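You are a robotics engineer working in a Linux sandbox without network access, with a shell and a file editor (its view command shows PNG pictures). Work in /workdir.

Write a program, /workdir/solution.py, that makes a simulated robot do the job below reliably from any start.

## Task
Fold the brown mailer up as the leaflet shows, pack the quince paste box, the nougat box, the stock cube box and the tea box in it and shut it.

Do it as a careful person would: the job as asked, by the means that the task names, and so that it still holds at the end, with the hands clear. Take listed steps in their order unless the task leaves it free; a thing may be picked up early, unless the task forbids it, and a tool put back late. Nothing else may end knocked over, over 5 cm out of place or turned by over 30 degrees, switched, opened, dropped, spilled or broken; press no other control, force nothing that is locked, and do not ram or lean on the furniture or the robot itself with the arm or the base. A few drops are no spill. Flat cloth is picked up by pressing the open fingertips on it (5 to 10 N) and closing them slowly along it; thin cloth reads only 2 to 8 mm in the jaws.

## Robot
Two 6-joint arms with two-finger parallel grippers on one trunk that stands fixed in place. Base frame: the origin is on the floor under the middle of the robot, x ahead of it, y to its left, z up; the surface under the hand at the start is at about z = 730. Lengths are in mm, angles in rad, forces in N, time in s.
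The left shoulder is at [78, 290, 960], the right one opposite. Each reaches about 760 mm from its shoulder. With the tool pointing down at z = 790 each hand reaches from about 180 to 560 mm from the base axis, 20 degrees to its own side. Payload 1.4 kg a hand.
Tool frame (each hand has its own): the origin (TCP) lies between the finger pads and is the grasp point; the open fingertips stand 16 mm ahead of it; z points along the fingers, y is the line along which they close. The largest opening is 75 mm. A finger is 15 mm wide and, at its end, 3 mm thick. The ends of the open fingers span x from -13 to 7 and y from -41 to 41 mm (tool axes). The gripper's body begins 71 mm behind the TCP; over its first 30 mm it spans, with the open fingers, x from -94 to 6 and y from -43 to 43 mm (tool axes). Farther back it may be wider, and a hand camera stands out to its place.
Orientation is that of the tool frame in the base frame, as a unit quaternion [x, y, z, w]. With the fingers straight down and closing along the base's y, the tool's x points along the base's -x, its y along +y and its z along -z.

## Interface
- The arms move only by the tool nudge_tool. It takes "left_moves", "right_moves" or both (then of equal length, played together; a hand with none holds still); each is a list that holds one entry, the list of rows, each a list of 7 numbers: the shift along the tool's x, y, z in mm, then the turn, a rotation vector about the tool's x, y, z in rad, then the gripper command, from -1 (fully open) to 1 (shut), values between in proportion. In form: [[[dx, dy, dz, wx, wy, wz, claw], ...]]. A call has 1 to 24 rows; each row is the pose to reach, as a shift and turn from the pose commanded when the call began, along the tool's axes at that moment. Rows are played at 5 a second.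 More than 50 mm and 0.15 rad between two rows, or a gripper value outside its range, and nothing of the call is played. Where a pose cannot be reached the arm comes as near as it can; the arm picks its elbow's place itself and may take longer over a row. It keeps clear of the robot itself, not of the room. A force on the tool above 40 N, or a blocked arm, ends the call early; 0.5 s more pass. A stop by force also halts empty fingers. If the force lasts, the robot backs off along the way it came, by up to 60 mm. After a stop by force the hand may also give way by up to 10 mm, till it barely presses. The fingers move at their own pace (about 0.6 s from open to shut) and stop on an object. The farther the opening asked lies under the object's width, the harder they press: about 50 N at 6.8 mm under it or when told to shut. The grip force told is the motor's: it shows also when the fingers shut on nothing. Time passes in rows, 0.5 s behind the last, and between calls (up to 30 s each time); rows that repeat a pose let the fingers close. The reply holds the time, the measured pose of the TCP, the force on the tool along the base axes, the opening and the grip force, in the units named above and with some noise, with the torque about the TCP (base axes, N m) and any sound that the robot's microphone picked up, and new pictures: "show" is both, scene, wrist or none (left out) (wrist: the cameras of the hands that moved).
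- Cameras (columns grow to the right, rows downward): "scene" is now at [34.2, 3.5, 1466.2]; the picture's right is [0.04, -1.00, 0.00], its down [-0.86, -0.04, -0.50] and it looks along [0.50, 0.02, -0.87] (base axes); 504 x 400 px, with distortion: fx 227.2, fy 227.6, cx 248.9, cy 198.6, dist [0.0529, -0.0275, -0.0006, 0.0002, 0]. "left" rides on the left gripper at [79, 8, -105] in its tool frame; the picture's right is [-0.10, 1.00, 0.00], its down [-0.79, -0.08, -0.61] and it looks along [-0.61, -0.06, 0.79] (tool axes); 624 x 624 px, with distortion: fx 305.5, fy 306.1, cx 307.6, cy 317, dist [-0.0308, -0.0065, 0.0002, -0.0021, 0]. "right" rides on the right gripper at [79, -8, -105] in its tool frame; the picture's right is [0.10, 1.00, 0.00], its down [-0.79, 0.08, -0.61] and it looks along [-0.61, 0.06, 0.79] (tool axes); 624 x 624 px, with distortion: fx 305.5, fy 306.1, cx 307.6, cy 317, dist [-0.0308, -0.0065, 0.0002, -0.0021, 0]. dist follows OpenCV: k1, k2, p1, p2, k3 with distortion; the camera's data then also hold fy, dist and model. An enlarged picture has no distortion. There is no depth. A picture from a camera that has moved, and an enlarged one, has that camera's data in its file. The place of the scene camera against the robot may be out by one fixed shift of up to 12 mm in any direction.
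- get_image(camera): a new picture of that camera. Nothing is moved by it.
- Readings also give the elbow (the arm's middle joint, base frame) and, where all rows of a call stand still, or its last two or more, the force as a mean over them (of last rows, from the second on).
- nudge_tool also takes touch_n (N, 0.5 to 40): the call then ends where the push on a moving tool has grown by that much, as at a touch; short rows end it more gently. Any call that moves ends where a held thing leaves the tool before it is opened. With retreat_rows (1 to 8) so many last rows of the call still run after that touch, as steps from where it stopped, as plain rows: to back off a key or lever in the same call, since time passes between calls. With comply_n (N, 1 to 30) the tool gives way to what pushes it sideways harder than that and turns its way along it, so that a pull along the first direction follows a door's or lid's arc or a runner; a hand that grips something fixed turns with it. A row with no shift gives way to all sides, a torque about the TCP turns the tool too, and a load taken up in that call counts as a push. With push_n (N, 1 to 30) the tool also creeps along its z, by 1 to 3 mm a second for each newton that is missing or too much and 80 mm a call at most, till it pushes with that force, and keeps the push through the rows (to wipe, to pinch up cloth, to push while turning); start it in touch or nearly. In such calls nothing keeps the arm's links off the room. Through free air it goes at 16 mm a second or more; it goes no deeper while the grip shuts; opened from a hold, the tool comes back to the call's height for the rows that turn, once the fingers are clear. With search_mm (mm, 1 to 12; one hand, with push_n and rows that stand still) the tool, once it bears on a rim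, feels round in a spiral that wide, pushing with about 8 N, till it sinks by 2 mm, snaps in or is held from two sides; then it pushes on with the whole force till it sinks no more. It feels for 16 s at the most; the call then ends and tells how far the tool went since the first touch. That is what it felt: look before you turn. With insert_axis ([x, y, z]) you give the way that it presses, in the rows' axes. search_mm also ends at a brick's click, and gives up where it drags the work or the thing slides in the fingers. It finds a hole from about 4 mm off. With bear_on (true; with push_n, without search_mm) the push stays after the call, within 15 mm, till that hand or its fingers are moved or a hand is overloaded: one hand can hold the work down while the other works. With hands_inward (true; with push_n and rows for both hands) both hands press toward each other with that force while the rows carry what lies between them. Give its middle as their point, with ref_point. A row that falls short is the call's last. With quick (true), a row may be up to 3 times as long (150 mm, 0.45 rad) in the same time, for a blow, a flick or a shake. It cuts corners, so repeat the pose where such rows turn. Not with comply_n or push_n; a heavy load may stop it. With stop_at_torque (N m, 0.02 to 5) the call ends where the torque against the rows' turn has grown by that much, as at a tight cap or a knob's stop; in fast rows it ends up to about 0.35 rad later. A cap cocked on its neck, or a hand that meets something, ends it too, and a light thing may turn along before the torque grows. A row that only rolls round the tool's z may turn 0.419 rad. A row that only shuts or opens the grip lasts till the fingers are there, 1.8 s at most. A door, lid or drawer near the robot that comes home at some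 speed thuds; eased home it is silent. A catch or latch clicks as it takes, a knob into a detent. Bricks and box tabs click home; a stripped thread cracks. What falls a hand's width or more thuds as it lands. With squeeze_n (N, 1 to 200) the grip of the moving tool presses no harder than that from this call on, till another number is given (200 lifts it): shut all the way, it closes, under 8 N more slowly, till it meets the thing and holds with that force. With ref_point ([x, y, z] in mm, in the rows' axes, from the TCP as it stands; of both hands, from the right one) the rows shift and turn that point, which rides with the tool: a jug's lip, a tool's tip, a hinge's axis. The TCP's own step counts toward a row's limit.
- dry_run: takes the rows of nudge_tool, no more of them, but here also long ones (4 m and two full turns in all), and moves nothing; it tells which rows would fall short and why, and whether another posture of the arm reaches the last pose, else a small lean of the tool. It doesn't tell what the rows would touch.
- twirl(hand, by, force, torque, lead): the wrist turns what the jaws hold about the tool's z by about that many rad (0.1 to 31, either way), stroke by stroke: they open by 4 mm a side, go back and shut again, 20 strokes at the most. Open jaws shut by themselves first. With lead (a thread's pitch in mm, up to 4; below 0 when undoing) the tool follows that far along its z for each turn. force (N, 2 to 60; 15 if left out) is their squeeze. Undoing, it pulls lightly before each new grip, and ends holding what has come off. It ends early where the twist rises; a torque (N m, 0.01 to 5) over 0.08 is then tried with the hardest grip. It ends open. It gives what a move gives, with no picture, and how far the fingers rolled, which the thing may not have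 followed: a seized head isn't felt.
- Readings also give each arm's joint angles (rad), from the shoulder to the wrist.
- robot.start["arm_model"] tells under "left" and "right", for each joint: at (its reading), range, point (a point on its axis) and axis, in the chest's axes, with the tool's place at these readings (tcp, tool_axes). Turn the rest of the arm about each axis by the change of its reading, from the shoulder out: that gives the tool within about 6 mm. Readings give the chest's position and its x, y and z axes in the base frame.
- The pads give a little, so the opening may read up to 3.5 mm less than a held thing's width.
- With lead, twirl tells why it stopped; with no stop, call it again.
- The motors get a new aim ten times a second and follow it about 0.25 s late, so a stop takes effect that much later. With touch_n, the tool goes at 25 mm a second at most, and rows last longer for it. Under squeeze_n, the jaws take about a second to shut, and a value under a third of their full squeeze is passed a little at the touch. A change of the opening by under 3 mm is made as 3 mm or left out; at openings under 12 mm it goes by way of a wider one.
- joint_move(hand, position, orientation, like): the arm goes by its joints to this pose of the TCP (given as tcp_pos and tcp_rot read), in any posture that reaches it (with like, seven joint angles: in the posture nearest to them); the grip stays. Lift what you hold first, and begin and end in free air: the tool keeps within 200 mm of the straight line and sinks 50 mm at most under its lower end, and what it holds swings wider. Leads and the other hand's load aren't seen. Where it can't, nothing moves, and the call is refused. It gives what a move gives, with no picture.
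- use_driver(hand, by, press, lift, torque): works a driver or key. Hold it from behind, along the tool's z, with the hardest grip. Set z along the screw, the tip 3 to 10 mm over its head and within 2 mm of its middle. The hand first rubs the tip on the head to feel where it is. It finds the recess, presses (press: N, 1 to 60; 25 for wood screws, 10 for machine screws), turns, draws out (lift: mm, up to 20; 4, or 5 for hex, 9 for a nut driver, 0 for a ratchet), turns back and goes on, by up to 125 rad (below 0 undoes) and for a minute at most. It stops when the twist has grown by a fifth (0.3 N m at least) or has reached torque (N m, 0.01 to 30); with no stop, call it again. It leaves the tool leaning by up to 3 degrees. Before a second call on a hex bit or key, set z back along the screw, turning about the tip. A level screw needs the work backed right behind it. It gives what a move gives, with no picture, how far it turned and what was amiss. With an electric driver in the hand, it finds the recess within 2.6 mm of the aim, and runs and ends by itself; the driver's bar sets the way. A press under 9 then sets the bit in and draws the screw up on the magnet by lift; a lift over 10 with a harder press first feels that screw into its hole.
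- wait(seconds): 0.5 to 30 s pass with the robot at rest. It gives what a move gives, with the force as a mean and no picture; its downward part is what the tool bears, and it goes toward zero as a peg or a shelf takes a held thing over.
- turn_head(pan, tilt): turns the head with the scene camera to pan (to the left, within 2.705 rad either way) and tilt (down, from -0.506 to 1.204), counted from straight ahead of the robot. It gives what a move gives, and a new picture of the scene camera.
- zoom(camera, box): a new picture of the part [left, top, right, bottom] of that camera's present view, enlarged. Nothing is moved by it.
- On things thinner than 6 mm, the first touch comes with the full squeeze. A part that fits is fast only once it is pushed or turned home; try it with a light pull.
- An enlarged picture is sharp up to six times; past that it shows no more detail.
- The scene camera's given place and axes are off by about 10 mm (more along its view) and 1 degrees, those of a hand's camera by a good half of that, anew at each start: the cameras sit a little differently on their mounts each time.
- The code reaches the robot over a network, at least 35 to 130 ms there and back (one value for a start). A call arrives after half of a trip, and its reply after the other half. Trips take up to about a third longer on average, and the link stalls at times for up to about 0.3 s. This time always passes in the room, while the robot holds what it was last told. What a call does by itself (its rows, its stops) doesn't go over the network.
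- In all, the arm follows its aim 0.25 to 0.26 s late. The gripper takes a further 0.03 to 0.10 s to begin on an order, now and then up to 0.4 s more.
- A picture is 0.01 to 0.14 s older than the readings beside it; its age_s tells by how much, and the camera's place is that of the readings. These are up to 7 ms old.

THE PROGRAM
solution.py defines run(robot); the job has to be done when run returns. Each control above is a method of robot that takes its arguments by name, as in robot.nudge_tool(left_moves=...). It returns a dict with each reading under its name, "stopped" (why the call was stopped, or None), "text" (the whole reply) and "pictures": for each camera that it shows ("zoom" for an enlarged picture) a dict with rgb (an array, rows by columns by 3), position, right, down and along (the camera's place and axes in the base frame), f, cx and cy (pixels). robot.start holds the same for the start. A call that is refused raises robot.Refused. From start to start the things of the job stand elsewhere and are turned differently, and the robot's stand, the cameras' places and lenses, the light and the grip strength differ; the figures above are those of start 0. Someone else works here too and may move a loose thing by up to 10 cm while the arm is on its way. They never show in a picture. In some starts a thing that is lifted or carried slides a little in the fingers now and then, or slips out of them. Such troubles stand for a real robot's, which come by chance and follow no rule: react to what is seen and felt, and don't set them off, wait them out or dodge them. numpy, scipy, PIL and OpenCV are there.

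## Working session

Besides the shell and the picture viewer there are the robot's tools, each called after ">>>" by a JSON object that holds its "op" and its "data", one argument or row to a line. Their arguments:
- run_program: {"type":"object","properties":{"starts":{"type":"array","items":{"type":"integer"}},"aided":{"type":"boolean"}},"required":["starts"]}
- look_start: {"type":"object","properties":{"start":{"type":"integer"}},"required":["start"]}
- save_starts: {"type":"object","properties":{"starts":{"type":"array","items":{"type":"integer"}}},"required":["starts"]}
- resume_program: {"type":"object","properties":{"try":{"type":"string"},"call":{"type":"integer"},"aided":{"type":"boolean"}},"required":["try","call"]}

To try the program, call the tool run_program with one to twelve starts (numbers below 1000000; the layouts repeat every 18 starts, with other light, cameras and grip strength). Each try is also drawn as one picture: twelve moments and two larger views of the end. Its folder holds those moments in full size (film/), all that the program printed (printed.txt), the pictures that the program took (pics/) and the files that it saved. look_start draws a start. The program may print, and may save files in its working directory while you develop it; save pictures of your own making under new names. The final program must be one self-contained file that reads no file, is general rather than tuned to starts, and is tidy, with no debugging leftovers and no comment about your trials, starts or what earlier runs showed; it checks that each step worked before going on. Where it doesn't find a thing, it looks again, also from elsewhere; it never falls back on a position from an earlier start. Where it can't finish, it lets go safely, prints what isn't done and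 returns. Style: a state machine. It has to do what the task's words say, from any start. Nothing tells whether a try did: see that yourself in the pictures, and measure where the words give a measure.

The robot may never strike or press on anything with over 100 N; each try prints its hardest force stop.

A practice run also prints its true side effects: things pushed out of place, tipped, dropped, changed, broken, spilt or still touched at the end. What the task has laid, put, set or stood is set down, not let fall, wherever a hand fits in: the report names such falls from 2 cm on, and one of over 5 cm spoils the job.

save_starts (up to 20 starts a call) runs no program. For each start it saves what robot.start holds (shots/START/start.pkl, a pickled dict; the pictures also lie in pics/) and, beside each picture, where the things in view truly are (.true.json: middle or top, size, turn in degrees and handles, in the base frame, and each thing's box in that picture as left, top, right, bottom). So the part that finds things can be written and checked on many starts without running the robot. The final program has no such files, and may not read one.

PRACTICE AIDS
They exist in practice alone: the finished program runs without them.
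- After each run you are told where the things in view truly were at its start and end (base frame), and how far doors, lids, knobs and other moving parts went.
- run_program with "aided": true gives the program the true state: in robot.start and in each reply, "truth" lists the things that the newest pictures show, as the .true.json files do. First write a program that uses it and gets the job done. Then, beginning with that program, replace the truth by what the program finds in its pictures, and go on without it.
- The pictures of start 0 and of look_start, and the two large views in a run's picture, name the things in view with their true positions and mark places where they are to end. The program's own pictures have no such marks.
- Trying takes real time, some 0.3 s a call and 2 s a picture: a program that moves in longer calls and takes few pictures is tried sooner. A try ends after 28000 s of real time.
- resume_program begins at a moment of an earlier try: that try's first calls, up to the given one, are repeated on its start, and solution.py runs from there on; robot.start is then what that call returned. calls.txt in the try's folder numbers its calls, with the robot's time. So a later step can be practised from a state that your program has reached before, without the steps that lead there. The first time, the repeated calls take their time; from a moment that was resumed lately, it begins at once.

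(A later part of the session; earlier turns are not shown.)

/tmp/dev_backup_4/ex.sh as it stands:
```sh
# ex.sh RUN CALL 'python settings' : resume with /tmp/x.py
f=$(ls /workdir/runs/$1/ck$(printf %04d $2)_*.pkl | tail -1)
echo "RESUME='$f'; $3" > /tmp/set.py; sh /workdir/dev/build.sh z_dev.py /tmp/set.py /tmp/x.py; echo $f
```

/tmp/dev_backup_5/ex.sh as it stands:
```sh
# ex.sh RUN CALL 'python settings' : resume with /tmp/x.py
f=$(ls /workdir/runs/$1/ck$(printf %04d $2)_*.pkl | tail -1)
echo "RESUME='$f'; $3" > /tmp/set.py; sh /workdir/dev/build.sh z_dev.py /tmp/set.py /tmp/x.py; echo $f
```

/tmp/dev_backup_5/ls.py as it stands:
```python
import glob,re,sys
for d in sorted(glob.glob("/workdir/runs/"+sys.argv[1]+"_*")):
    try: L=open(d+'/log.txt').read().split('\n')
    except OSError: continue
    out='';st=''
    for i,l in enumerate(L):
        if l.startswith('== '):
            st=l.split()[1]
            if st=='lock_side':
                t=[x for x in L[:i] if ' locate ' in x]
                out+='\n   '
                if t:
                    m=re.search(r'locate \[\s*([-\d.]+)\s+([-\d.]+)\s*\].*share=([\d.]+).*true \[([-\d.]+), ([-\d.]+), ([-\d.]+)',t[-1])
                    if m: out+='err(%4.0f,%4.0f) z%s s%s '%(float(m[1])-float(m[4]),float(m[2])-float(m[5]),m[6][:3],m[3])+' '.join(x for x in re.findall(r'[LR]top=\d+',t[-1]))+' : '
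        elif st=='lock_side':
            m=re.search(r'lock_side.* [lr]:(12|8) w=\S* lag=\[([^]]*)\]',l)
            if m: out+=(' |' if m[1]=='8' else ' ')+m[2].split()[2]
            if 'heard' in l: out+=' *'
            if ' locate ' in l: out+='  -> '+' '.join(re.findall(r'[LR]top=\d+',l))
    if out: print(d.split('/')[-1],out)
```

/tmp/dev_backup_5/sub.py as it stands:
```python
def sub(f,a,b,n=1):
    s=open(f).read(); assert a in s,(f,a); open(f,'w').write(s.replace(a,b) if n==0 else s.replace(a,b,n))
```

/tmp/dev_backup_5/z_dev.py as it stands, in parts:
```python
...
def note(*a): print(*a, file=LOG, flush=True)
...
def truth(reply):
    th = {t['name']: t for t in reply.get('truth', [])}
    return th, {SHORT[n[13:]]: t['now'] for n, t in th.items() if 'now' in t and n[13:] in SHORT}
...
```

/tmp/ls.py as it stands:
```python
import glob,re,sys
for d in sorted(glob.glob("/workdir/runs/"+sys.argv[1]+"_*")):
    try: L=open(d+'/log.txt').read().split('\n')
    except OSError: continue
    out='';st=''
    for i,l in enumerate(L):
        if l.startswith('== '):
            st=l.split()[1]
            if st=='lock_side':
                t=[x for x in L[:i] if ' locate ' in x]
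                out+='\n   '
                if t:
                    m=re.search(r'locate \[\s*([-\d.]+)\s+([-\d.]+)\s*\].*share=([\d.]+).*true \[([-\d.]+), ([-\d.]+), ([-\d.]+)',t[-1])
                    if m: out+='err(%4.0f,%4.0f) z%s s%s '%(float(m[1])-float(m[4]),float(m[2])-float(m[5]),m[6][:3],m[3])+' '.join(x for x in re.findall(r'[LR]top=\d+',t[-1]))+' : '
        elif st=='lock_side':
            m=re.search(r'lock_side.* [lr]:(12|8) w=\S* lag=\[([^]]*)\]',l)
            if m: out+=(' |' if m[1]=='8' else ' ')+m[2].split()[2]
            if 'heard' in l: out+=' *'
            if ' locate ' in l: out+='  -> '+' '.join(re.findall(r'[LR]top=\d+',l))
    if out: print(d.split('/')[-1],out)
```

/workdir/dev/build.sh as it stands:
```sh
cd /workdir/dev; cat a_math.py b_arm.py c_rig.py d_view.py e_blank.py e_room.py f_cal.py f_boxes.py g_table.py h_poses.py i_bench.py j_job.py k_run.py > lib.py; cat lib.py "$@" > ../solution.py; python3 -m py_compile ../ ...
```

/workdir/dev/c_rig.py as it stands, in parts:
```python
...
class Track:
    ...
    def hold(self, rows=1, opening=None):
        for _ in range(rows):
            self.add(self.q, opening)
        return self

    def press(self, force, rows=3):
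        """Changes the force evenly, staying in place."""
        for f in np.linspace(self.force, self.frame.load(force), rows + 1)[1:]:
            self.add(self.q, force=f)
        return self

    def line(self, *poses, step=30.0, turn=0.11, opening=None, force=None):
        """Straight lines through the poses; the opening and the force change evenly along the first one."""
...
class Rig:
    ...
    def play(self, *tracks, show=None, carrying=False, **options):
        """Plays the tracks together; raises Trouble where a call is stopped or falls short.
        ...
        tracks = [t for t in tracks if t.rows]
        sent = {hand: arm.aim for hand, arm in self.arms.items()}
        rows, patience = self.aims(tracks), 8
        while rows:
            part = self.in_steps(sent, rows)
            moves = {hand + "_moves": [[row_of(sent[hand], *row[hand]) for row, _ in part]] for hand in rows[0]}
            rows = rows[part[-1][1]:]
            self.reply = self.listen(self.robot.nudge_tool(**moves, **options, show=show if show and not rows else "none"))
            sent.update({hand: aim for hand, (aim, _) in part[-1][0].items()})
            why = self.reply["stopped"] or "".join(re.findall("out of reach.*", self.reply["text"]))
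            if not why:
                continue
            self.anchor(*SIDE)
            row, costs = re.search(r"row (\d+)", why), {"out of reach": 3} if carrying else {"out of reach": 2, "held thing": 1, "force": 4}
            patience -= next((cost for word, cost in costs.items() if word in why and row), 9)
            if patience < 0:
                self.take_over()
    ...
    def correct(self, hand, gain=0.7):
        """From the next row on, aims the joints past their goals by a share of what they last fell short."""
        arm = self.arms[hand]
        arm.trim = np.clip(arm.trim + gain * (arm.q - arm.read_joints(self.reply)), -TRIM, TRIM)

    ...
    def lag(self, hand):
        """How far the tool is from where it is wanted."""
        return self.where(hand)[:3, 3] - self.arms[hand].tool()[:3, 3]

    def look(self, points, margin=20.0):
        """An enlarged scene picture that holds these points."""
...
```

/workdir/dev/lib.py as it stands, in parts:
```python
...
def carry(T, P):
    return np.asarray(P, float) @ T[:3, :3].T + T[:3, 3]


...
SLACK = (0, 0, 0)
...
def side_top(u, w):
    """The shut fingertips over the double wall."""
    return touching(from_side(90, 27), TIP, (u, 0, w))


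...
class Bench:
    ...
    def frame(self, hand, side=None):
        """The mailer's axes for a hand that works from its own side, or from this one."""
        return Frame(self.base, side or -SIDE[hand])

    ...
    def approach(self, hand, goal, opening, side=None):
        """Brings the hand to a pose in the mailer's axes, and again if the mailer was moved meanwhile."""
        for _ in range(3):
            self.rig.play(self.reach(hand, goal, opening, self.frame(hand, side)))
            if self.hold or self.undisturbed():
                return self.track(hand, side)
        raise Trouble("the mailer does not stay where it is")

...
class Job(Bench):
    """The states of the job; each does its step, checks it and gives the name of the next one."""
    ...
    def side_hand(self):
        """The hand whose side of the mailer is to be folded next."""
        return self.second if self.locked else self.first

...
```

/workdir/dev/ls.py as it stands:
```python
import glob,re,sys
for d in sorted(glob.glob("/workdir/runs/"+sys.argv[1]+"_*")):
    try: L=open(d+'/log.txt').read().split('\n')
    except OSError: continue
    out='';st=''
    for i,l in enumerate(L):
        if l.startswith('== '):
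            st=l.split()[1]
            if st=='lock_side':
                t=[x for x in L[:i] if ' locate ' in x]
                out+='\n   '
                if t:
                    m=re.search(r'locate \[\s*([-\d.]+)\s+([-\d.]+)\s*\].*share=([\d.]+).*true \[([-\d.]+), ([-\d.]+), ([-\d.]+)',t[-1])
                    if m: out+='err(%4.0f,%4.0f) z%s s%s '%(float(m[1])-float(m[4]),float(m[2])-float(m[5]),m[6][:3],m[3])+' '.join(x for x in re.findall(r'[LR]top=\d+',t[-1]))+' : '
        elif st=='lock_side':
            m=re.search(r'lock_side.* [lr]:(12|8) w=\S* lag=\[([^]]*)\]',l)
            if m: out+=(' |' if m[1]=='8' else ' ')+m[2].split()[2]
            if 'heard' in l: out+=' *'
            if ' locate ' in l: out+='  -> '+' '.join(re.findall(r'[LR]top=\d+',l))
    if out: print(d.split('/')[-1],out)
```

```bash
cd /workdir/dev; grep -B6 -A16 "^!! pack" ../runs/151_start204/log.txt | grep -v agree | cut -c1-220; echo; grep -B5 -A14 "^!! clear" ../runs/151_start200/log.txt | cut -c1-220
```

```text
[241]   locate [424.2  -1. ] turn 26.9 d=0.2 share=0.97 lid=1 | true [421.0, -5.0, 731.0] -62.0 0 Lbe=90 Linner=86 Louter=90 Ltop=93 Lwing=-1 Rfe=90
[242]   pick l:9 w=75.0/0 lag=[ 0 -2 -3] F=[-1  0  1]
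[242]   fit_box quince paste box (array([349.1, 433.1, 739.5]), -0.2) | true [344.0, 433.0, 739.0] 1.0 0
[243]   pick l:12 w=51.7/27 lag=[ 0 -2 -2] F=[0 0 2]
[244]   pick l:3 w=51.7/27 lag=[ 1 -3 -3] F=[ 0  1 -3]
   <245> heard: thud | stopped in row 14 (left hand): the held thing left the tool; the commanded pose is now the measured one
!! pack Trouble('a move was cut short: stopped in row 14 (left hand): the held thing left the tool; the commanded pose is now the measured one') pack:1952,fine:2331,play:397
[248] FAIL [421.0, -5.0, 731.0] -62.0 0 back=90 front=90 Lbe=90 Lfe=90 Linner=86 Louter=90 Ltop=93 Lwing=-1
== recover call 248 t=510 cpu=26
[252]   free l:10 w=75.0/0 lag=[-1  1  0] F=[-3  1 -3]
[253]   park l:11 w=75.0/0 lag=[ 1 -1 -1] F=[0 1 2]
[254]   park r:1 w=74.8/0 lag=[0 1 0] F=[3 2 1]
[255]   locate [424.2  -1.1] turn 26.9 d=0.1 share=0.96 lid=1 | true [421.0, -5.0, 731.0] -62.0 0 Lbe=90 Linner=86 Louter=90 Ltop=93 Lwing=-1 Rfe=90
== pack call 255 t=519 cpu=26
[257]   fit_box quince paste box (array([335. , 164.6, 739.5]), -179.3) | true [329.0, 159.0, 739.0] 2.0 0
[258]   locate [424.2  -1. ] turn 26.9 d=0.1 share=0.96 lid=1 | true [421.0, -5.0, 731.0] -62.0 0 Lbe=90 Linner=86 Louter=90 Ltop=93 Lwing=-1 Rfe=90
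[259]   pick l:13 w=75.0/0 lag=[0 1 0] F=[-1 -1  1]
[259]   fit_box quince paste box (array([332. , 164. , 739.5]), 0.9) | true [329.0, 159.0, 739.0] 2.0 0
[260]   pick l:12 w=51.7/26 lag=[-2  0 -2] F=[-1  0  1]
[261]   pick l:3 w=51.7/26 lag=[-3 -1 -1] F=[ 2  1 -3]
[262]   pack l:11 w=51.7/26 lag=[-1 -2 -3] F=[-1 -1  1]
[263]   locate [424.1  -1.2] turn 26.9 d=0.2 share=0.99 lid=2 | true [421.0, -5.0, 731.0] -62.0 0 back=90 front=90 Lbe=90 Lfe=90 Linner=86 Louter=90 Ltop=93 Lwing=-1
[264]   pack l:1 w=51.7/27 lag=[-1 -2 -3] F=[ 1 -1  0]

[81]   pick l:9 w=74.5/0 lag=[ 3  4 -2] F=[0 0 1]
[81]   fit_box stock cube box (array([416.9, 351.8, 739. ]), 32.4) | true [420.0, 352.0, 739.0] -148.0 0
[82]   pick l:12 w=49.7/24 lag=[ 0 -3 -2] F=[-1  0  2]
[83]   pick l:3 w=49.7/24 lag=[ 1 -1 -3] F=[-1  0 -2]
   <84> stopped in row 5 (left hand): the held thing left the tool; the commanded pose is now the measured one
!! clear Trouble('a move was cut short: stopped in row 5 (left hand): the held thing left the tool; the commanded pose is now the measured one') clear:1618,put_aside:1606,fine:2331,play:397
[87] FAIL [437.0, -49.0, 731.0] -47.0 0 
== recover call 87 t=141 cpu=10
[91]   free l:10 w=57.8/0 lag=[-1 -2 -3] F=[ 0  0 -1]
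[92]   park l:6 w=74.9/0 lag=[-3  0 -2] F=[2 4 1]
[93]   park r:1 w=75.1/0 lag=[-1  0 -1] F=[-1  0  0]
[94]   locate [435.9 -44.9] turn 43.4 d=0.1 share=0.97  | true [437.0, -49.0, 731.0] -47.0 0 
== clear call 94 t=149 cpu=11
[96]   fit_box quince paste box (array([350.9, 436.2, 739.5]), 179.9) | true [352.0, 432.0, 739.0] 180.0 0
[98]   fit_box tea box (array([ 489.5, -435.8,  739.5]), -0.2) | true [491.0, -441.0, 739.0] 180.0 0
[100]   fit_box nougat box (array([ 351.8, -437. ,  739. ]), 0.2) | true [353.0, -441.0, 739.0] 180.0 0
[102]   fit_box stock cube box (array([475.6, 428.1, 739. ]), 2.1) | true [477.0, 424.0, 739.0] -177.0 0
== place call 102 t=149 cpu=11
[103]   locate [435.9 -44.9] turn 43.4 d=0.0 share=0.97  | true [437.0, -49.0, 731.0] -47.0 0 
[104]   place r:14 w=13.9/0 lag=[3 1 1] F=[-1 -4  0]
```

```bash
cd /workdir/dev; awk '/== squeeze_side/{c++} c==2' ../runs/151_start203/log.txt | grep -v agree | head -36 | sed 's/l:0 w[^]]*][^]]*]//' | cut -c1-200; python3 ls.py 151; python3 ls.py 149
```

```text
== squeeze_side call 208 t=443 cpu=20
[209]   squeeze_side  r:4 w=24.6/2 lag=[ 2 -8 -1] F=[ 2 -2  1]
[210]   squeeze_side  r:10 w=19.6/18 lag=[-6 -3  3] F=[ 3 -4  2]
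   <211> heard: click, click
[211]   squeeze_side  r:17 w=12.0/12 lag=[ 6 -6 -6] F=[ 3 -2 -4]
[212]   squeeze_side  r:5 w=30.0/0 lag=[ 3 -1 -1] F=[-2  2 -1]
[213]   park  r:17 w=74.8/0 lag=[2 2 2] F=[-2  0 -1]
[215]   locate [420.2   1.5] turn -7.6 d=0.2 share=0.91 right outer=89 back=89 lid=2 | true [422.0, 1.0, 733.0] -98.0 1 back=89 front=89 Lbe=90 Lfe=90 Linner=87 Louter=90 Ltop=93 Rfe=90
[216]   locate [420.    0.7] turn -7.5 d=0.8 share=0.89 back=88 lid=2 | true [422.0, 1.0, 733.0] -98.0 1 back=89 front=89 Lbe=90 Lfe=90 Linner=87 Louter=90 Ltop=93 Rfe=90
== lock_side call 216 t=459 cpu=22
[217]   approach  r:15 w=0.0/39 lag=[ 0 -1  1] F=[ 1 -2  2]
[218]   lock_side  r:4 w=0.0/39 lag=[ 2 -2 -1] F=[1 0 1]
[219]   lock_side  r:8 w=0.0/39 lag=[ 0 -3  0] F=[ 1 -1  8]
[220]   lock_side  r:12 w=0.0/39 lag=[ 1 -1 -2] F=[ 0 -1 -1]
[221]   lock_side  r:4 w=0.0/38 lag=[-2  3  3] F=[0 0 1]
[222]   lock_side  r:8 w=0.0/38 lag=[ 0 -4  0] F=[ 1  0 10]
[223]   lock_side  r:12 w=0.0/39 lag=[ 2 -4 -3] F=[ 0  1 -1]
[224]   lock_side  r:4 w=0.0/38 lag=[-1 -1 -1] F=[ 1 -1  1]
[225]   lock_side  r:8 w=0.0/38 lag=[ 2 -4 -1] F=[ 1 -3  9]
[226]   lock_side  r:12 w=0.0/39 lag=[ 2 -1 -4] F=[-1  0 -2]
[227]   lock_side  r:4 w=0.0/38 lag=[0 1 0] F=[1 0 1]
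[228]   lock_side  r:8 w=0.0/39 lag=[ 3 -4 -1] F=[ 0 -1  9]
[229]   lock_side  r:12 w=0.0/39 lag=[ 0 -1 -3] F=[ 0  0 -2]
[230]   lock_side  r:4 w=0.0/39 lag=[-2  1  1] F=[ 0 -1  1]
[231]   lock_side  r:8 w=0.0/38 lag=[ 5 -5 -3] F=[ 2 -3  8]
[232]   lock_side  r:12 w=0.0/40 lag=[  6  -7 -20] F=[ 0  0 -8]
[233]   park  r:15 w=75.0/0 lag=[ 1 -1 -1] F=[-1 -1 -1]
[235]   locate [415.9  -0.9] turn -8.3 d=0.1 share=0.89 right outer=89 back=88 lid=1 | true [417.0, -2.0, 734.0] -99.0 2 back=90 front=90 Lbe=90 Lfe=90 Linner=87 Louter=90 Ltop=92 lid=-1 Rfe=90
[236]   slide l:14 w=2.2/52 lag=[0 0 1] F=[-1 -1  2]
[237]   let_go l:7 w=30.2/0 lag=[0 0 0] F=[ 0  1 -2]
[238]   park l:15 w=74.8/0 lag=[-1  1 -4] F=[ 0 -4 -2]
[239]   locate [425.2  -1.1] turn 26.6 d=1.4 share=0.98 back=89 lid=0 | true [427.0, 0.0, 731.0] -64.0 0 Lbe=90 Linner=87 Louter=90 Ltop=92 Rfe=90
== pack call 239 t=514 cpu=24
[241]   fit_box quince paste box (array([351.9, 437.4, 739.5]), 179.6) | true [355.0, 439.0, 739.0] 0.0 0
[242]   locate [425.1  -1.1] turn 26.6 d=0.1 share=0.98 lid=0 | true [427.0, 0.0, 731.0] -64.0 0 Lbe=90 Linner=87 Louter=90 Ltop=92 Rfe=90
[243]   pick l:9 w=74.8/0 lag=[-3 -1  0] F=[-1  1  1]
151_start200 
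   err(  -1,   4) z732 s0.96  :  |0 -2 |1 -6 |0 -3 |-16  ->   -> Rtop=93
   err(  -1,   4) z733 s0.92 Rtop=92 :  |0 0 |0 -5 |0 -2 |0 -6 |-14  -> Rtop=92  -> Ltop=93
151_start201 
   err(   0,   1) z732 s0.88  :  |1 -2 |1 -3 |0 -3 |-11  ->   -> Ltop=93
   err(   1,   1) z732 s0.90 Ltop=92 :  |1 -4 |1 -4 |1 -5 |-11  -> Ltop=92  -> Ltop=92
151_start202 
   err(   7,   1) z732 s0.91  :  |2 -3 |2 -3 |1 -1 |-14  ->   -> Ltop=92
   err(   7,   1) z733 s0.86 Ltop=92 :  |1 -3 |1 -4 |1 -4 |-2 -4 |-13  -> Ltop=92  -> Ltop=92
151_start203 
   err(  -2,  -1) z733 s1.00  :  |0 -1 |1 0 |0 -7 |-2 0 |-14  ->   -> Ltop=93
   err(  -2,  -0) z733 s0.89 Ltop=93 :  |0 -2 |0 -3 |-1 -4 |-1 -3 |-3 -20  -> Ltop=92  -> Ltop=92
151_start204 
   err(   4,   4) z732 s0.90  :  |1 -2 |1 -7 |1 -3 |-13  ->   -> Rtop=93
   err(   3,   5) z733 s0.96 Rtop=92 :  |1 -1 |1 -3 |0 -3 |0 -5 |-12  -> Rtop=92  -> Ltop=93
151_start205 
   err(  -7,  -1) z733 s0.87  :  |0 -2 |0 -6 |-10  ->   -> Rtop=92
   err(  -6,  -1) z733 s0.86 Rtop=92 :  |1 -1 |0 -7 |0 -5 |-11  -> Rtop=92  -> Ltop=93
151_start206 
   err(  -3,  -1) z733 s0.90  :  |2 -3 |2 -4 |1 -6 |-14  ->   -> Ltop=93
   err(  -3,   0) z733 s0.87 Ltop=93 :  |1 -2 |0 -5 |1 -2 |-2 -4 |-12  -> Ltop=93  -> Ltop=93
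151_start207 
   err(  -6,   2) z732 s0.91  :  |1 -2 |0 -4 |1 -6 |-2 -5 |-16  ->   -> Ltop=93
   err(  -6,   2) z733 s0.92 Ltop=92 :  |0 0 |0 -5 |0 -1 |-2 -4 |-14  -> Ltop=92  -> Ltop=92
151_start208 
   err(  -4,   1) z732 s0.94  :  |0 -3 |0 -5 |0 -7 |-2 -3 |-15  ->   -> Ltop=93
   err(  -4,   0) z733 s0.90 Ltop=92 :  |0 -2 |1 -3 |0 -4 |-2 -4 |-12  -> Ltop=92  -> Ltop=92
149_start104 
   err(  -6,   2) z732 s1.00  :  |0 -2 |1 -6 |0 -4 |-2 -5 |-17  ->   -> Rtop=93
   err(  -6,   2) z732 s0.94 Rtop=92 :  |-1 -3 |-1 -3 |-1 -5 |-3 -4 |-11  -> Rtop=92  -> Ltop=93
149_start80 
   err(  -3,  -0) z733 s0.88  :  |1 -4 |1 -5 |-2 -7 |-2 -8 |-18  ->   -> Ltop=93
   err(  -4,  -1) z733 s0.85 Ltop=93 :  |1 -2 |1 -1 |1 -5 |-2 -3 |-12  -> Ltop=92  -> Ltop=92
149_start81 
   err(  -6,   2) z732 s0.89  :  |1 -2 |1 -8 |0 -8 |-15  ->   -> Ltop=93
   err(  -6,   2) z734 s0.91 Ltop=92 :  |0 -1 |1 0 |0 -3 |-2 -3 |-12  -> Ltop=92  -> Ltop=92
149_start82 
   err(  -5,   1) z732 s0.99  :  |1 -5 |0 -4 |0 -8 |-14  ->   -> Ltop=93
   err(  -5,   1) z733 s0.96 Ltop=92 :  |0 -3 |0 -5 |0 -4 |-2 -3 |-13  -> Ltop=92  -> Ltop=92
149_start85 
   err(  -1,   5) z733 s0.98  :  |0 -2 |1 -4 |0 -9 |-2 -5 |-14  ->   -> Ltop=93
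   err(  -1,   4) z733 s0.88 Ltop=92 :  |0 -3 |0 -2 |0 -4 |-2 -3 |-12  -> Ltop=92  -> Ltop=92
149_start88 
   err(   4,   3) z732 s1.00  :  |1 -1 |1 -6 |-1 -3 |-2 -3 |-15  ->   -> Ltop=93
   err(   5,   3) z733 s0.87 Ltop=92 :  |1 -1 |1 -3 |0 -3 |0 -3 |-13  -> Ltop=92  -> Ltop=92
```

```bash
cd /workdir/dev; cat > /tmp/e.py <<'E'
from sub import sub
sub('c_rig.py', '''            sent.update({hand: aim''', '''            options = {}
            sent.update({hand: aim''')
E
PYTHONPATH=. python3 /tmp/e.py; cat > /tmp/x.py <<'E'
def peek(job, tag):
    rig = job.rig; hand = job.side_hand()
    P = carry(job.frame(hand).origin, [(95, -30, 57), (95, 30, 57)])
    rig.look(P, 12); th, ang = truth(rig.robot.last); note('PEEK', tag, {k: v for k, v in ang.items() if hand in k}, th.get('brown mailer', {}).get('centre'))
def lock_side(self):
    rig, hand, way, presses = self.rig, self.side_hand(), np.array([-0.1, 0.15, -1]), 0
    peek(self, 'start')
    self.approach(hand, side_top(96, 80), 0)
    for u in (96, 93, 90, 87, 84):
        rig.play(self.track(hand).line(side_top(u, 72)).hold(3))
        rig.correct(hand, 0.8)
        rig.play(self.track(hand).line(side_top(u, 68)).hold(2).line(side_top(u, 60), step=3, force=6 * way).hold(2))
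        track, on_wall = self.track(hand), rig.lag(hand)[2] > -7
        if on_wall:
            track.press(14 * way, 2).hold(1).press(22 * way, 2).hold(3)
            rig.play(track); track = self.track(hand)
        rig.play(track.press(SLACK).line(side_top(u, 80)))
        peek(self, u)
    raise KeyboardInterrupt
Job.lock_side = lock_side
E
sh ex.sh 151_start203 216 ""
```

```text
/workdir/runs/151_start203/ck0216_lock_side.pkl
```

>>> {"op": "resume_program", "data": {
  "try": "151_start203",
  "call": 216,
  "aided": true
}}

```text
start 203: the program ran to its end; ended at 500 s after 27 calls; force stops 0; side effects: ob box front is still touched; picture: runs/152_start203/film.png
truly, at the start (base frame, mm): brown mailer middle [449.0, 87.0, 731.0], turned -104.0 degrees; quince paste box middle [547.0, 339.0, 739.0], turned -42.0 degrees; brown mailer inside top [452.0, 86.0, 733.0], turned -104.0 degrees; nougat box middle [398.0, -339.0, 739.0], turned -148.0 degrees; stock cube box middle [327.0, 262.0, 739.0], turned -69.0 degrees; tea box middle [538.0, -157.0, 739.0], turned -119.0 degrees; brown mailer front wall middle [366.0, 107.0, 731.0], turned to 0.0 degrees (shut 90.0, open 0.0); brown mailer left front ear middle [396.0, 223.0, 731.0], turned to -0.0 degrees (shut 90.0, open 0.0); brown mailer right inner wall middle [403.0, -98.0, 731.0], turned to 0.0 degrees (shut 90.0, open 0.0); brown mailer left outer wall middle [479.0, 210.0, 731.0], turned to -0.0 degrees (shut 90.0, open 0.0); brown mailer right front ear middle [338.0, -10.0, 731.0], turned to -0.0 degrees (shut 90.0, open 0.0); brown mailer right wall top middle [410.0, -68.0, 731.0], turned to 0.0 degrees (shut 90.0, open 0.0); brown mailer left wall top middle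 [487.0, 241.0, 731.0], turned to 0.0 degrees (shut 90.0, open 0.0); brown mailer right outer wall middle [418.0, -37.0, 731.0], turned to -0.0 degrees (shut 90.0, open 0.0); brown mailer left inner wall middle [494.0, 271.0, 731.0], turned to 0.0 degrees (shut 90.0, open 0.0); brown mailer back wall middle [531.0, 66.0, 731.0], turned to -0.0 degrees (shut 90.0, open 0.0)
truly, at the end (base frame, mm): brown mailer middle [421.0, 3.0, 732.0], turned -98.0 degrees; quince paste box middle [355.0, 439.0, 739.0], turned 0.0 degrees; brown mailer inside top [425.0, 2.0, 733.0], turned -98.0 degrees; nougat box middle [566.0, -437.0, 739.0], turned 180.0 degrees; stock cube box middle [472.0, 436.0, 739.0], turned 180.0 degrees; tea box middle [428.0, -438.0, 739.0], turned 180.0 degrees; brown mailer right wall top middle [408.0, -92.0, 788.0], turned to 93.4 degrees (shut 90.0, open 0.0); brown mailer left front ear middle [402.0, 101.0, 759.0], turned to 89.5 degrees (shut 90.0, open 0.0); brown mailer front wall middle [364.0, 11.0, 760.0], turned to 89.0 degrees (shut 90.0, open 0.0); brown mailer right inner wall middle [408.0, -88.0, 760.0], turned to 85.9 degrees (shut 90.0, open 0.0); brown mailer right outer wall middle [407.0, -95.0, 760.0], turned to 89.5 degrees (shut 90.0, open 0.0); brown mailer left inner wall middle [433.0, 93.0, 760.0], turned to 86.7 degrees (shut 90.0, open 0.0); brown mailer left outer wall middle [434.0, 100.0, 760.0], turned to 89.5 degrees (shut 90.0, open 0.0); brown mailer left wall top middle [434.0, 97.0, 788.0], turned to 92.6 degrees (shut 90.0, open 0.0); brown mailer right lid wing middle [465.0, -112.0, 845.0], turned to -1.2 degrees (shut 90.0, open 0.0); brown mailer right front ear middle [376.0, -87.0, 759.0], turned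 to 89.5 degrees (shut 90.0, open 0.0)
truly, parts that move: brown mailer front wall turns from 90 (shut) to 0 (open) degrees: 0 at the start, -2.4 to 120.8 on the way, 89 at the end; brown mailer left front ear turns from 90 (shut) to 0 (open) degrees: -0 at the start, -0 to 92.9 on the way, 89.5 at the end; brown mailer right inner wall turns from 90 (shut) to 0 (open) degrees: 0 at the start, -0.5 to 97.4 on the way, 85.9 at the end; brown mailer left outer wall turns from 90 (shut) to 0 (open) degrees: -0 at the start, -2.3 to 90.6 on the way, 89.5 at the end; brown mailer right front ear turns from 90 (shut) to 0 (open) degrees: -0 at the start, -0 to 90.5 on the way, 89.5 at the end; brown mailer right wall top turns from 90 (shut) to 0 (open) degrees: 0 at the start, -1.2 to 98.3 on the way, 93.4 at the end; brown mailer left wall top turns from 90 (shut) to 0 (open) degrees: 0 at the start, 0 to 97 on the way, 92.6 at the end; brown mailer right outer wall turns from 90 (shut) to 0 (open) degrees: -0 at the start, -3.1 to 90.5 on the way, 89.5 at the end
```

```bash
cd /workdir/dev; cat $(ls -d ../runs/*/ | tail -1)log.txt | sed 's/l:0 w[^]]*][^]]*]//' | cut -c1-200
```

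```text
PEEK start {'right front ear': 89.5} [422.0, 1.0, 733.0]
[218]   approach  r:15 w=0.0/38 lag=[ 0 -1  0] F=[ 1 -2  2]
[219]   lock_side  r:4 w=0.0/38 lag=[ 1 -1  0] F=[1 0 1]
[220]   lock_side  r:8 w=0.0/39 lag=[ 2 -4  0] F=[ 1 -3  8]
[221]   lock_side  r:8 w=0.0/38 lag=[ 1 -5 -3] F=[ 1 -2 22]
[222]   lock_side  r:4 w=0.0/38 lag=[ 1 -2 -2] F=[ 1 -1 -2]
PEEK 96 {'right top': 83.8, 'right inner': 95.4, 'right outer': 89.5, 'right wing': -1.2, 'right front ear': 89.5} [421.0, 2.0, 732.0]
[224]   lock_side  r:4 w=0.0/38 lag=[-1  0  2] F=[ 1 -1  1]
[225]   lock_side  r:8 w=0.0/39 lag=[ 1 -3  0] F=[ 2 -2  9]
[226]   lock_side  r:8 w=0.0/38 lag=[ 1 -4 -4] F=[ 1 -2 24]
[227]   lock_side  r:4 w=0.0/38 lag=[ 2  0 -3] F=[-1  0 -1]
PEEK 93 {'right top': 92.9, 'right inner': 86.4, 'right outer': 89.5, 'right wing': -1.2, 'right front ear': 89.5} [421.0, 2.0, 732.0]
[229]   lock_side  r:4 w=0.0/38 lag=[ 1  2 -1] F=[ 2 -1  0]
[230]   lock_side  r:8 w=0.0/39 lag=[-1 -3 -1] F=[0 0 9]
[231]   lock_side  r:8 w=0.0/38 lag=[ 0 -5 -4] F=[ 2 -2 21]
[232]   lock_side  r:4 w=0.0/38 lag=[ 1 -2 -1] F=[-2  1 -1]
PEEK 90 {'right top': 93.2, 'right inner': 86.1, 'right outer': 89.5, 'right wing': -1.2, 'right front ear': 89.5} [421.0, 3.0, 732.0]
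[234]   lock_side  r:4 w=0.0/38 lag=[-1  0  0] F=[ 2 -1  0]
[235]   lock_side  r:8 w=0.0/39 lag=[ 3 -4 -2] F=[ 1 -2  7]
[236]   lock_side  r:8 w=0.0/39 lag=[ 2 -6 -5] F=[ 1 -2 22]
[237]   lock_side  r:4 w=0.0/39 lag=[-1 -2 -2] F=[ 0  0 -2]
PEEK 87 {'right top': 93.4, 'right inner': 85.9, 'right outer': 89.5, 'right wing': -1.2, 'right front ear': 89.5} [421.0, 3.0, 732.0]
[239]   lock_side  r:4 w=0.0/38 lag=[-2  0  3] F=[ 2 -1  1]
[240]   lock_side  r:8 w=0.0/38 lag=[  3  -6 -13] F=[-1 -1  2]
[241]   lock_side  r:4 w=0.0/38 lag=[ 2 -1 -2] F=[ 0 -1 -3]
PEEK 84 {'right top': 93.4, 'right inner': 85.9, 'right outer': 89.5, 'right wing': -1.2, 'right front ear': 89.5} [421.0, 3.0, 732.0]
[243] END [421.0, 3.0, 732.0] -98.0 0 front=89 Lfe=90 Linner=87 Louter=90 Ltop=93 Rfe=90 Rinner=86 Router=90 Rtop=93
time 500.0
```

```bash
cd /workdir/runs; grep -H "held thing left" */log.txt | grep -v "^[^ ]*:!!" | sed 's/; the commanded.*//; s/the held thing left the tool//; s/\/log.txt: *//' | awk -F_ '$1>=100' | cut -c1-110 | tail -40; grep -H "^!!.*held thing" */log.txt | sed 's/Trouble.*one.)//' | cut -c1-150
```

```text
138_start78<155> stopped in row 4 (right hand): 
138_start78<159> stopped in row 2 (right hand): 
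138_start78<163> stopped in row 4 (right hand): 
138_start78<167> stopped in row 3 (right hand): 
138_start78<214> stopped in row 2 (left hand): 
138_start78<219> stopped in row 4 (left hand): 
138_start79<208> stopped in row 4 (left hand): 
142_start75<133> stopped in row 4 (left hand): 
142_start75<138> stopped in row 2 (left hand): 
142_start75<166> stopped in row 1 (left hand): 
142_start75<170> stopped in row 3 (left hand): 
142_start75<177> stopped in row 3 (left hand): 
142_start75<232> stopped in row 2 (right hand): 
142_start77<172> stopped in row 4 (left hand): 
142_start77<228> heard: click, click | stopped in row 21 (right hand): 
142_start83<155> stopped in row 4 (right hand): 
142_start83<159> stopped in row 2 (right hand): 
142_start83<218> stopped in row 8 (left hand): 
142_start84<142> stopped in row 4 (right hand): 
142_start84<147> stopped in row 2 (right hand): 
142_start84<233> stopped in row 2 (left hand): 
142_start84<237> stopped in row 3 (left hand): 
142_start84<242> stopped in row 2 (left hand): 
142_start84<308> stopped in row 1 (left hand): 
142_start86<181> stopped in row 2 (right hand): 
142_start86<185> stopped in row 2 (right hand): 
142_start86<193> stopped in row 21 (right hand): 
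142_start91<176> stopped in row 2 (right hand): 
142_start91<180> stopped in row 2 (right hand): 
142_start91<187> stopped in row 4 (right hand): 
142_start91<245> stopped in row 1 (left hand): 
143_start86<191> stopped in row 2 (right hand): 
143_start86<273> stopped in row 1 (left hand): 
143_start86<282> stopped in row 3 (left hand): 
149_start80<40> stopped in row 3 (left hand): 
149_start81<413> stopped in row 7 (right hand): 
151_start200<84> stopped in row 5 (left hand): 
151_start203<356> stopped in row 7 (right hand): 
151_start204<245> heard: thud | stopped in row 14 (left hand): 
151_start207<371> stopped in row 7 (right hand): 
137_start49/log.txt:!! clear  clear:1604,put_aside:1592,fine:2307,play:390
137_start57/log.txt:!! pack  pack:1935,fine:2307,play:390
137_start58/log.txt:!! clear  clear:1604,put_aside:1592,fine:2307,play:390
142_start84/log.txt:!! pack  pack:1945,fine:2317,play:391
149_start80/log.txt:!! clear  clear:1615,put_aside:1601,pick:1427,fine:2318,play:391
151_start200/log.txt:!! clear  clear:1618,put_aside:1606,fine:2331,play:397
151_start204/log.txt:!! pack  pack:1952,fine:2331,play:397
```

```bash
cd /workdir/runs; for r in 137_start49 137_start57 137_start58 142_start84; do echo $r; grep -B5 -A12 "^!!.*held thing" $r/log.txt | grep -v "agree\|locate\|park\|^!!" | cut -c1-140; done
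```

```text
137_start49
[82]   pick l:12 w=75.0/0 lag=[ 2 -2  0] F=[0 0 0]
[82]   fit_box stock cube box (array([419.3, 274.5, 739. ]), 60.9) | true [425.0, 274.0, 739.0] -119.0 0
[83]   pick l:10 w=49.0/50 lag=[1 0 0] F=[-1  1  1]
[84]   pick l:3 w=49.0/50 lag=[ 2 -1 -2] F=[ 0  0 -2]
   <85> stopped in row 5 (left hand): the held thing left the tool; the commanded pose is now the measured one
[88] FAIL [465.0, -16.0, 731.0] -112.0 0 
== recover call 88 t=142 cpu=9
[93]   free l:10 w=58.4/0 lag=[ 1 -2 -3] F=[ 0 -1 -1]
== clear call 95 t=151 cpu=9
[97]   fit_box quince paste box (array([381.3, 436.5, 739.5]), 178.9) | true [385.0, 432.0, 739.0] 179.0 0
[99]   fit_box tea box (array([ 461.7, -436.8,  739.5]), 0.6) | true [463.0, -442.0, 739.0] -180.0 0
[101]   fit_box nougat box (array([ 588.6, -433.4,  739. ]), -179.6) | true [590.0, -439.0, 739.0] 180.0 0
[103]   fit_box stock cube box (array([446.8, 308.8, 739. ]), 47.8) | true [450.0, 304.0, 739.0] -133.0 0
[104]   pick l:10 w=74.5/0 lag=[-1  1  2] F=[ 1 -3  1]
137_start57
[315]   pick l:12 w=75.0/0 lag=[ 0 -1  0] F=[ 0  2 -1]
[315]   fit_box stock cube box (array([307.6, 434.3, 739. ]), 49.3) | true [306.0, 436.0, 739.0] -131.0 0
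[316]   pick l:10 w=49.2/53 lag=[-1 -3 -1] F=[ 0 -1  2]
[317]   pick l:3 w=49.2/53 lag=[ 0 -2 -1] F=[ 0  0 -4]
   <318> heard: thud | stopped in row 13 (left hand): the held thing left the tool; the commanded pose is now the measured one
[321] FAIL [423.0, 2.0, 731.0] -62.0 0 back=89 front=89 Lbe=90 Lfe=90 Linner=87 Louter=90 Ltop=92
== recover call 321 t=580 cpu=26
[326]   free l:10 w=75.0/0 lag=[-1  1 -1] F=[ 0  1 -2]
== pack call 328 t=589 cpu=27
[330]   fit_box stock cube box (array([340.9, 177.6, 739. ]), 0.8) | true [340.0, 176.0, 739.0] -178.0 0
[332]   pick l:13 w=75.0/0 lag=[-2 -1 -1] F=[-1 -1  1]
[332]   fit_box stock cube box (array([338.8, 178.1, 739. ]), 1.4) | true [340.0, 176.0, 739.0] -178.0 0
[333]   pick l:10 w=49.2/53 lag=[-2 -1 -2] F=[0 1 2]
137_start58
[83]   pick l:19 w=75.0/0 lag=[1 0 0] F=[0 0 1]
[83]   fit_box stock cube box (array([387.9, 402.2, 739. ]), 110.5) | true [382.0, 404.0, 739.0] 110.0 0
[84]   pick l:10 w=49.3/52 lag=[ 0  1 -1] F=[0 1 2]
[85]   pick l:3 w=49.3/52 lag=[ 0  0 -3] F=[ 0 -3 -3]
   <86> stopped in row 12 (left hand): the held thing left the tool; the commanded pose is now the measured one
[89] FAIL [420.0, -18.0, 731.0] 135.0 0 
== recover call 89 t=147 cpu=9
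[94]   free l:10 w=58.6/0 lag=[ 0  0 -2] F=[ 1  0 -3]
== clear call 96 t=155 cpu=10
[98]   fit_box quince paste box (array([496.8, 432.5, 739.5]), 179.2) | true [493.0, 433.0, 739.0] 180.0 0
[100]   fit_box tea box (array([ 502.8, -434.6,  739.5]), 0.2) | true [496.0, -435.0, 739.0] 0.0 0
[102]   fit_box nougat box (array([ 369.2, -435.2,  739. ]), 0.5) | true [362.0, -436.0, 739.0] 0.0 0
[104]   fit_box stock cube box (array([356.4, 402.8, 739. ]), 57.2) | true [352.0, 403.0, 739.0] 57.0 0
[105]   pick l:11 w=74.4/0 lag=[ 1 -1  0] F=[0 0 1]
142_start84
[305]   pick l:10 w=74.9/0 lag=[-1  1 -2] F=[ 0 -1  1]
[305]   fit_box stock cube box (array([475.1, 482.3, 739. ]), 32.3) | true [472.0, 487.0, 739.0] 33.0 0
[306]   pick l:10 w=49.2/57 lag=[ 0 -1  0] F=[-1  1  2]
[307]   pick l:3 w=40.3/0 lag=[ 0 -3 -3] F=[ 0 -1 -1]
   <308> stopped in row 1 (left hand): the held thing left the tool; the commanded pose is now the measured one
[311] FAIL [423.0, 0.0, 731.0] -62.0 0 Lbe=90 Lfe=90 Linner=87 Louter=90 Ltop=93 Rfe=90
== recover call 311 t=594 cpu=34
[315]   free l:10 w=59.5/0 lag=[ 0 -1 -1] F=[ 0  2 -1]
== pack call 318 t=602 cpu=34
[320]   fit_box stock cube box (array([474.7, 483.8, 739. ]), 33.3) | true [468.0, 486.0, 739.0] 34.0 0
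[322]   pick l:10 w=74.9/0 lag=[ 2 -2 -1] F=[0 0 0]
[322]   fit_box stock cube box (array([471., 481., 739.]), 33.3) | true [468.0, 486.0, 739.0] 34.0 0
[323]   pick l:10 w=49.2/57 lag=[ 0 -1  0] F=[0 1 2]
```

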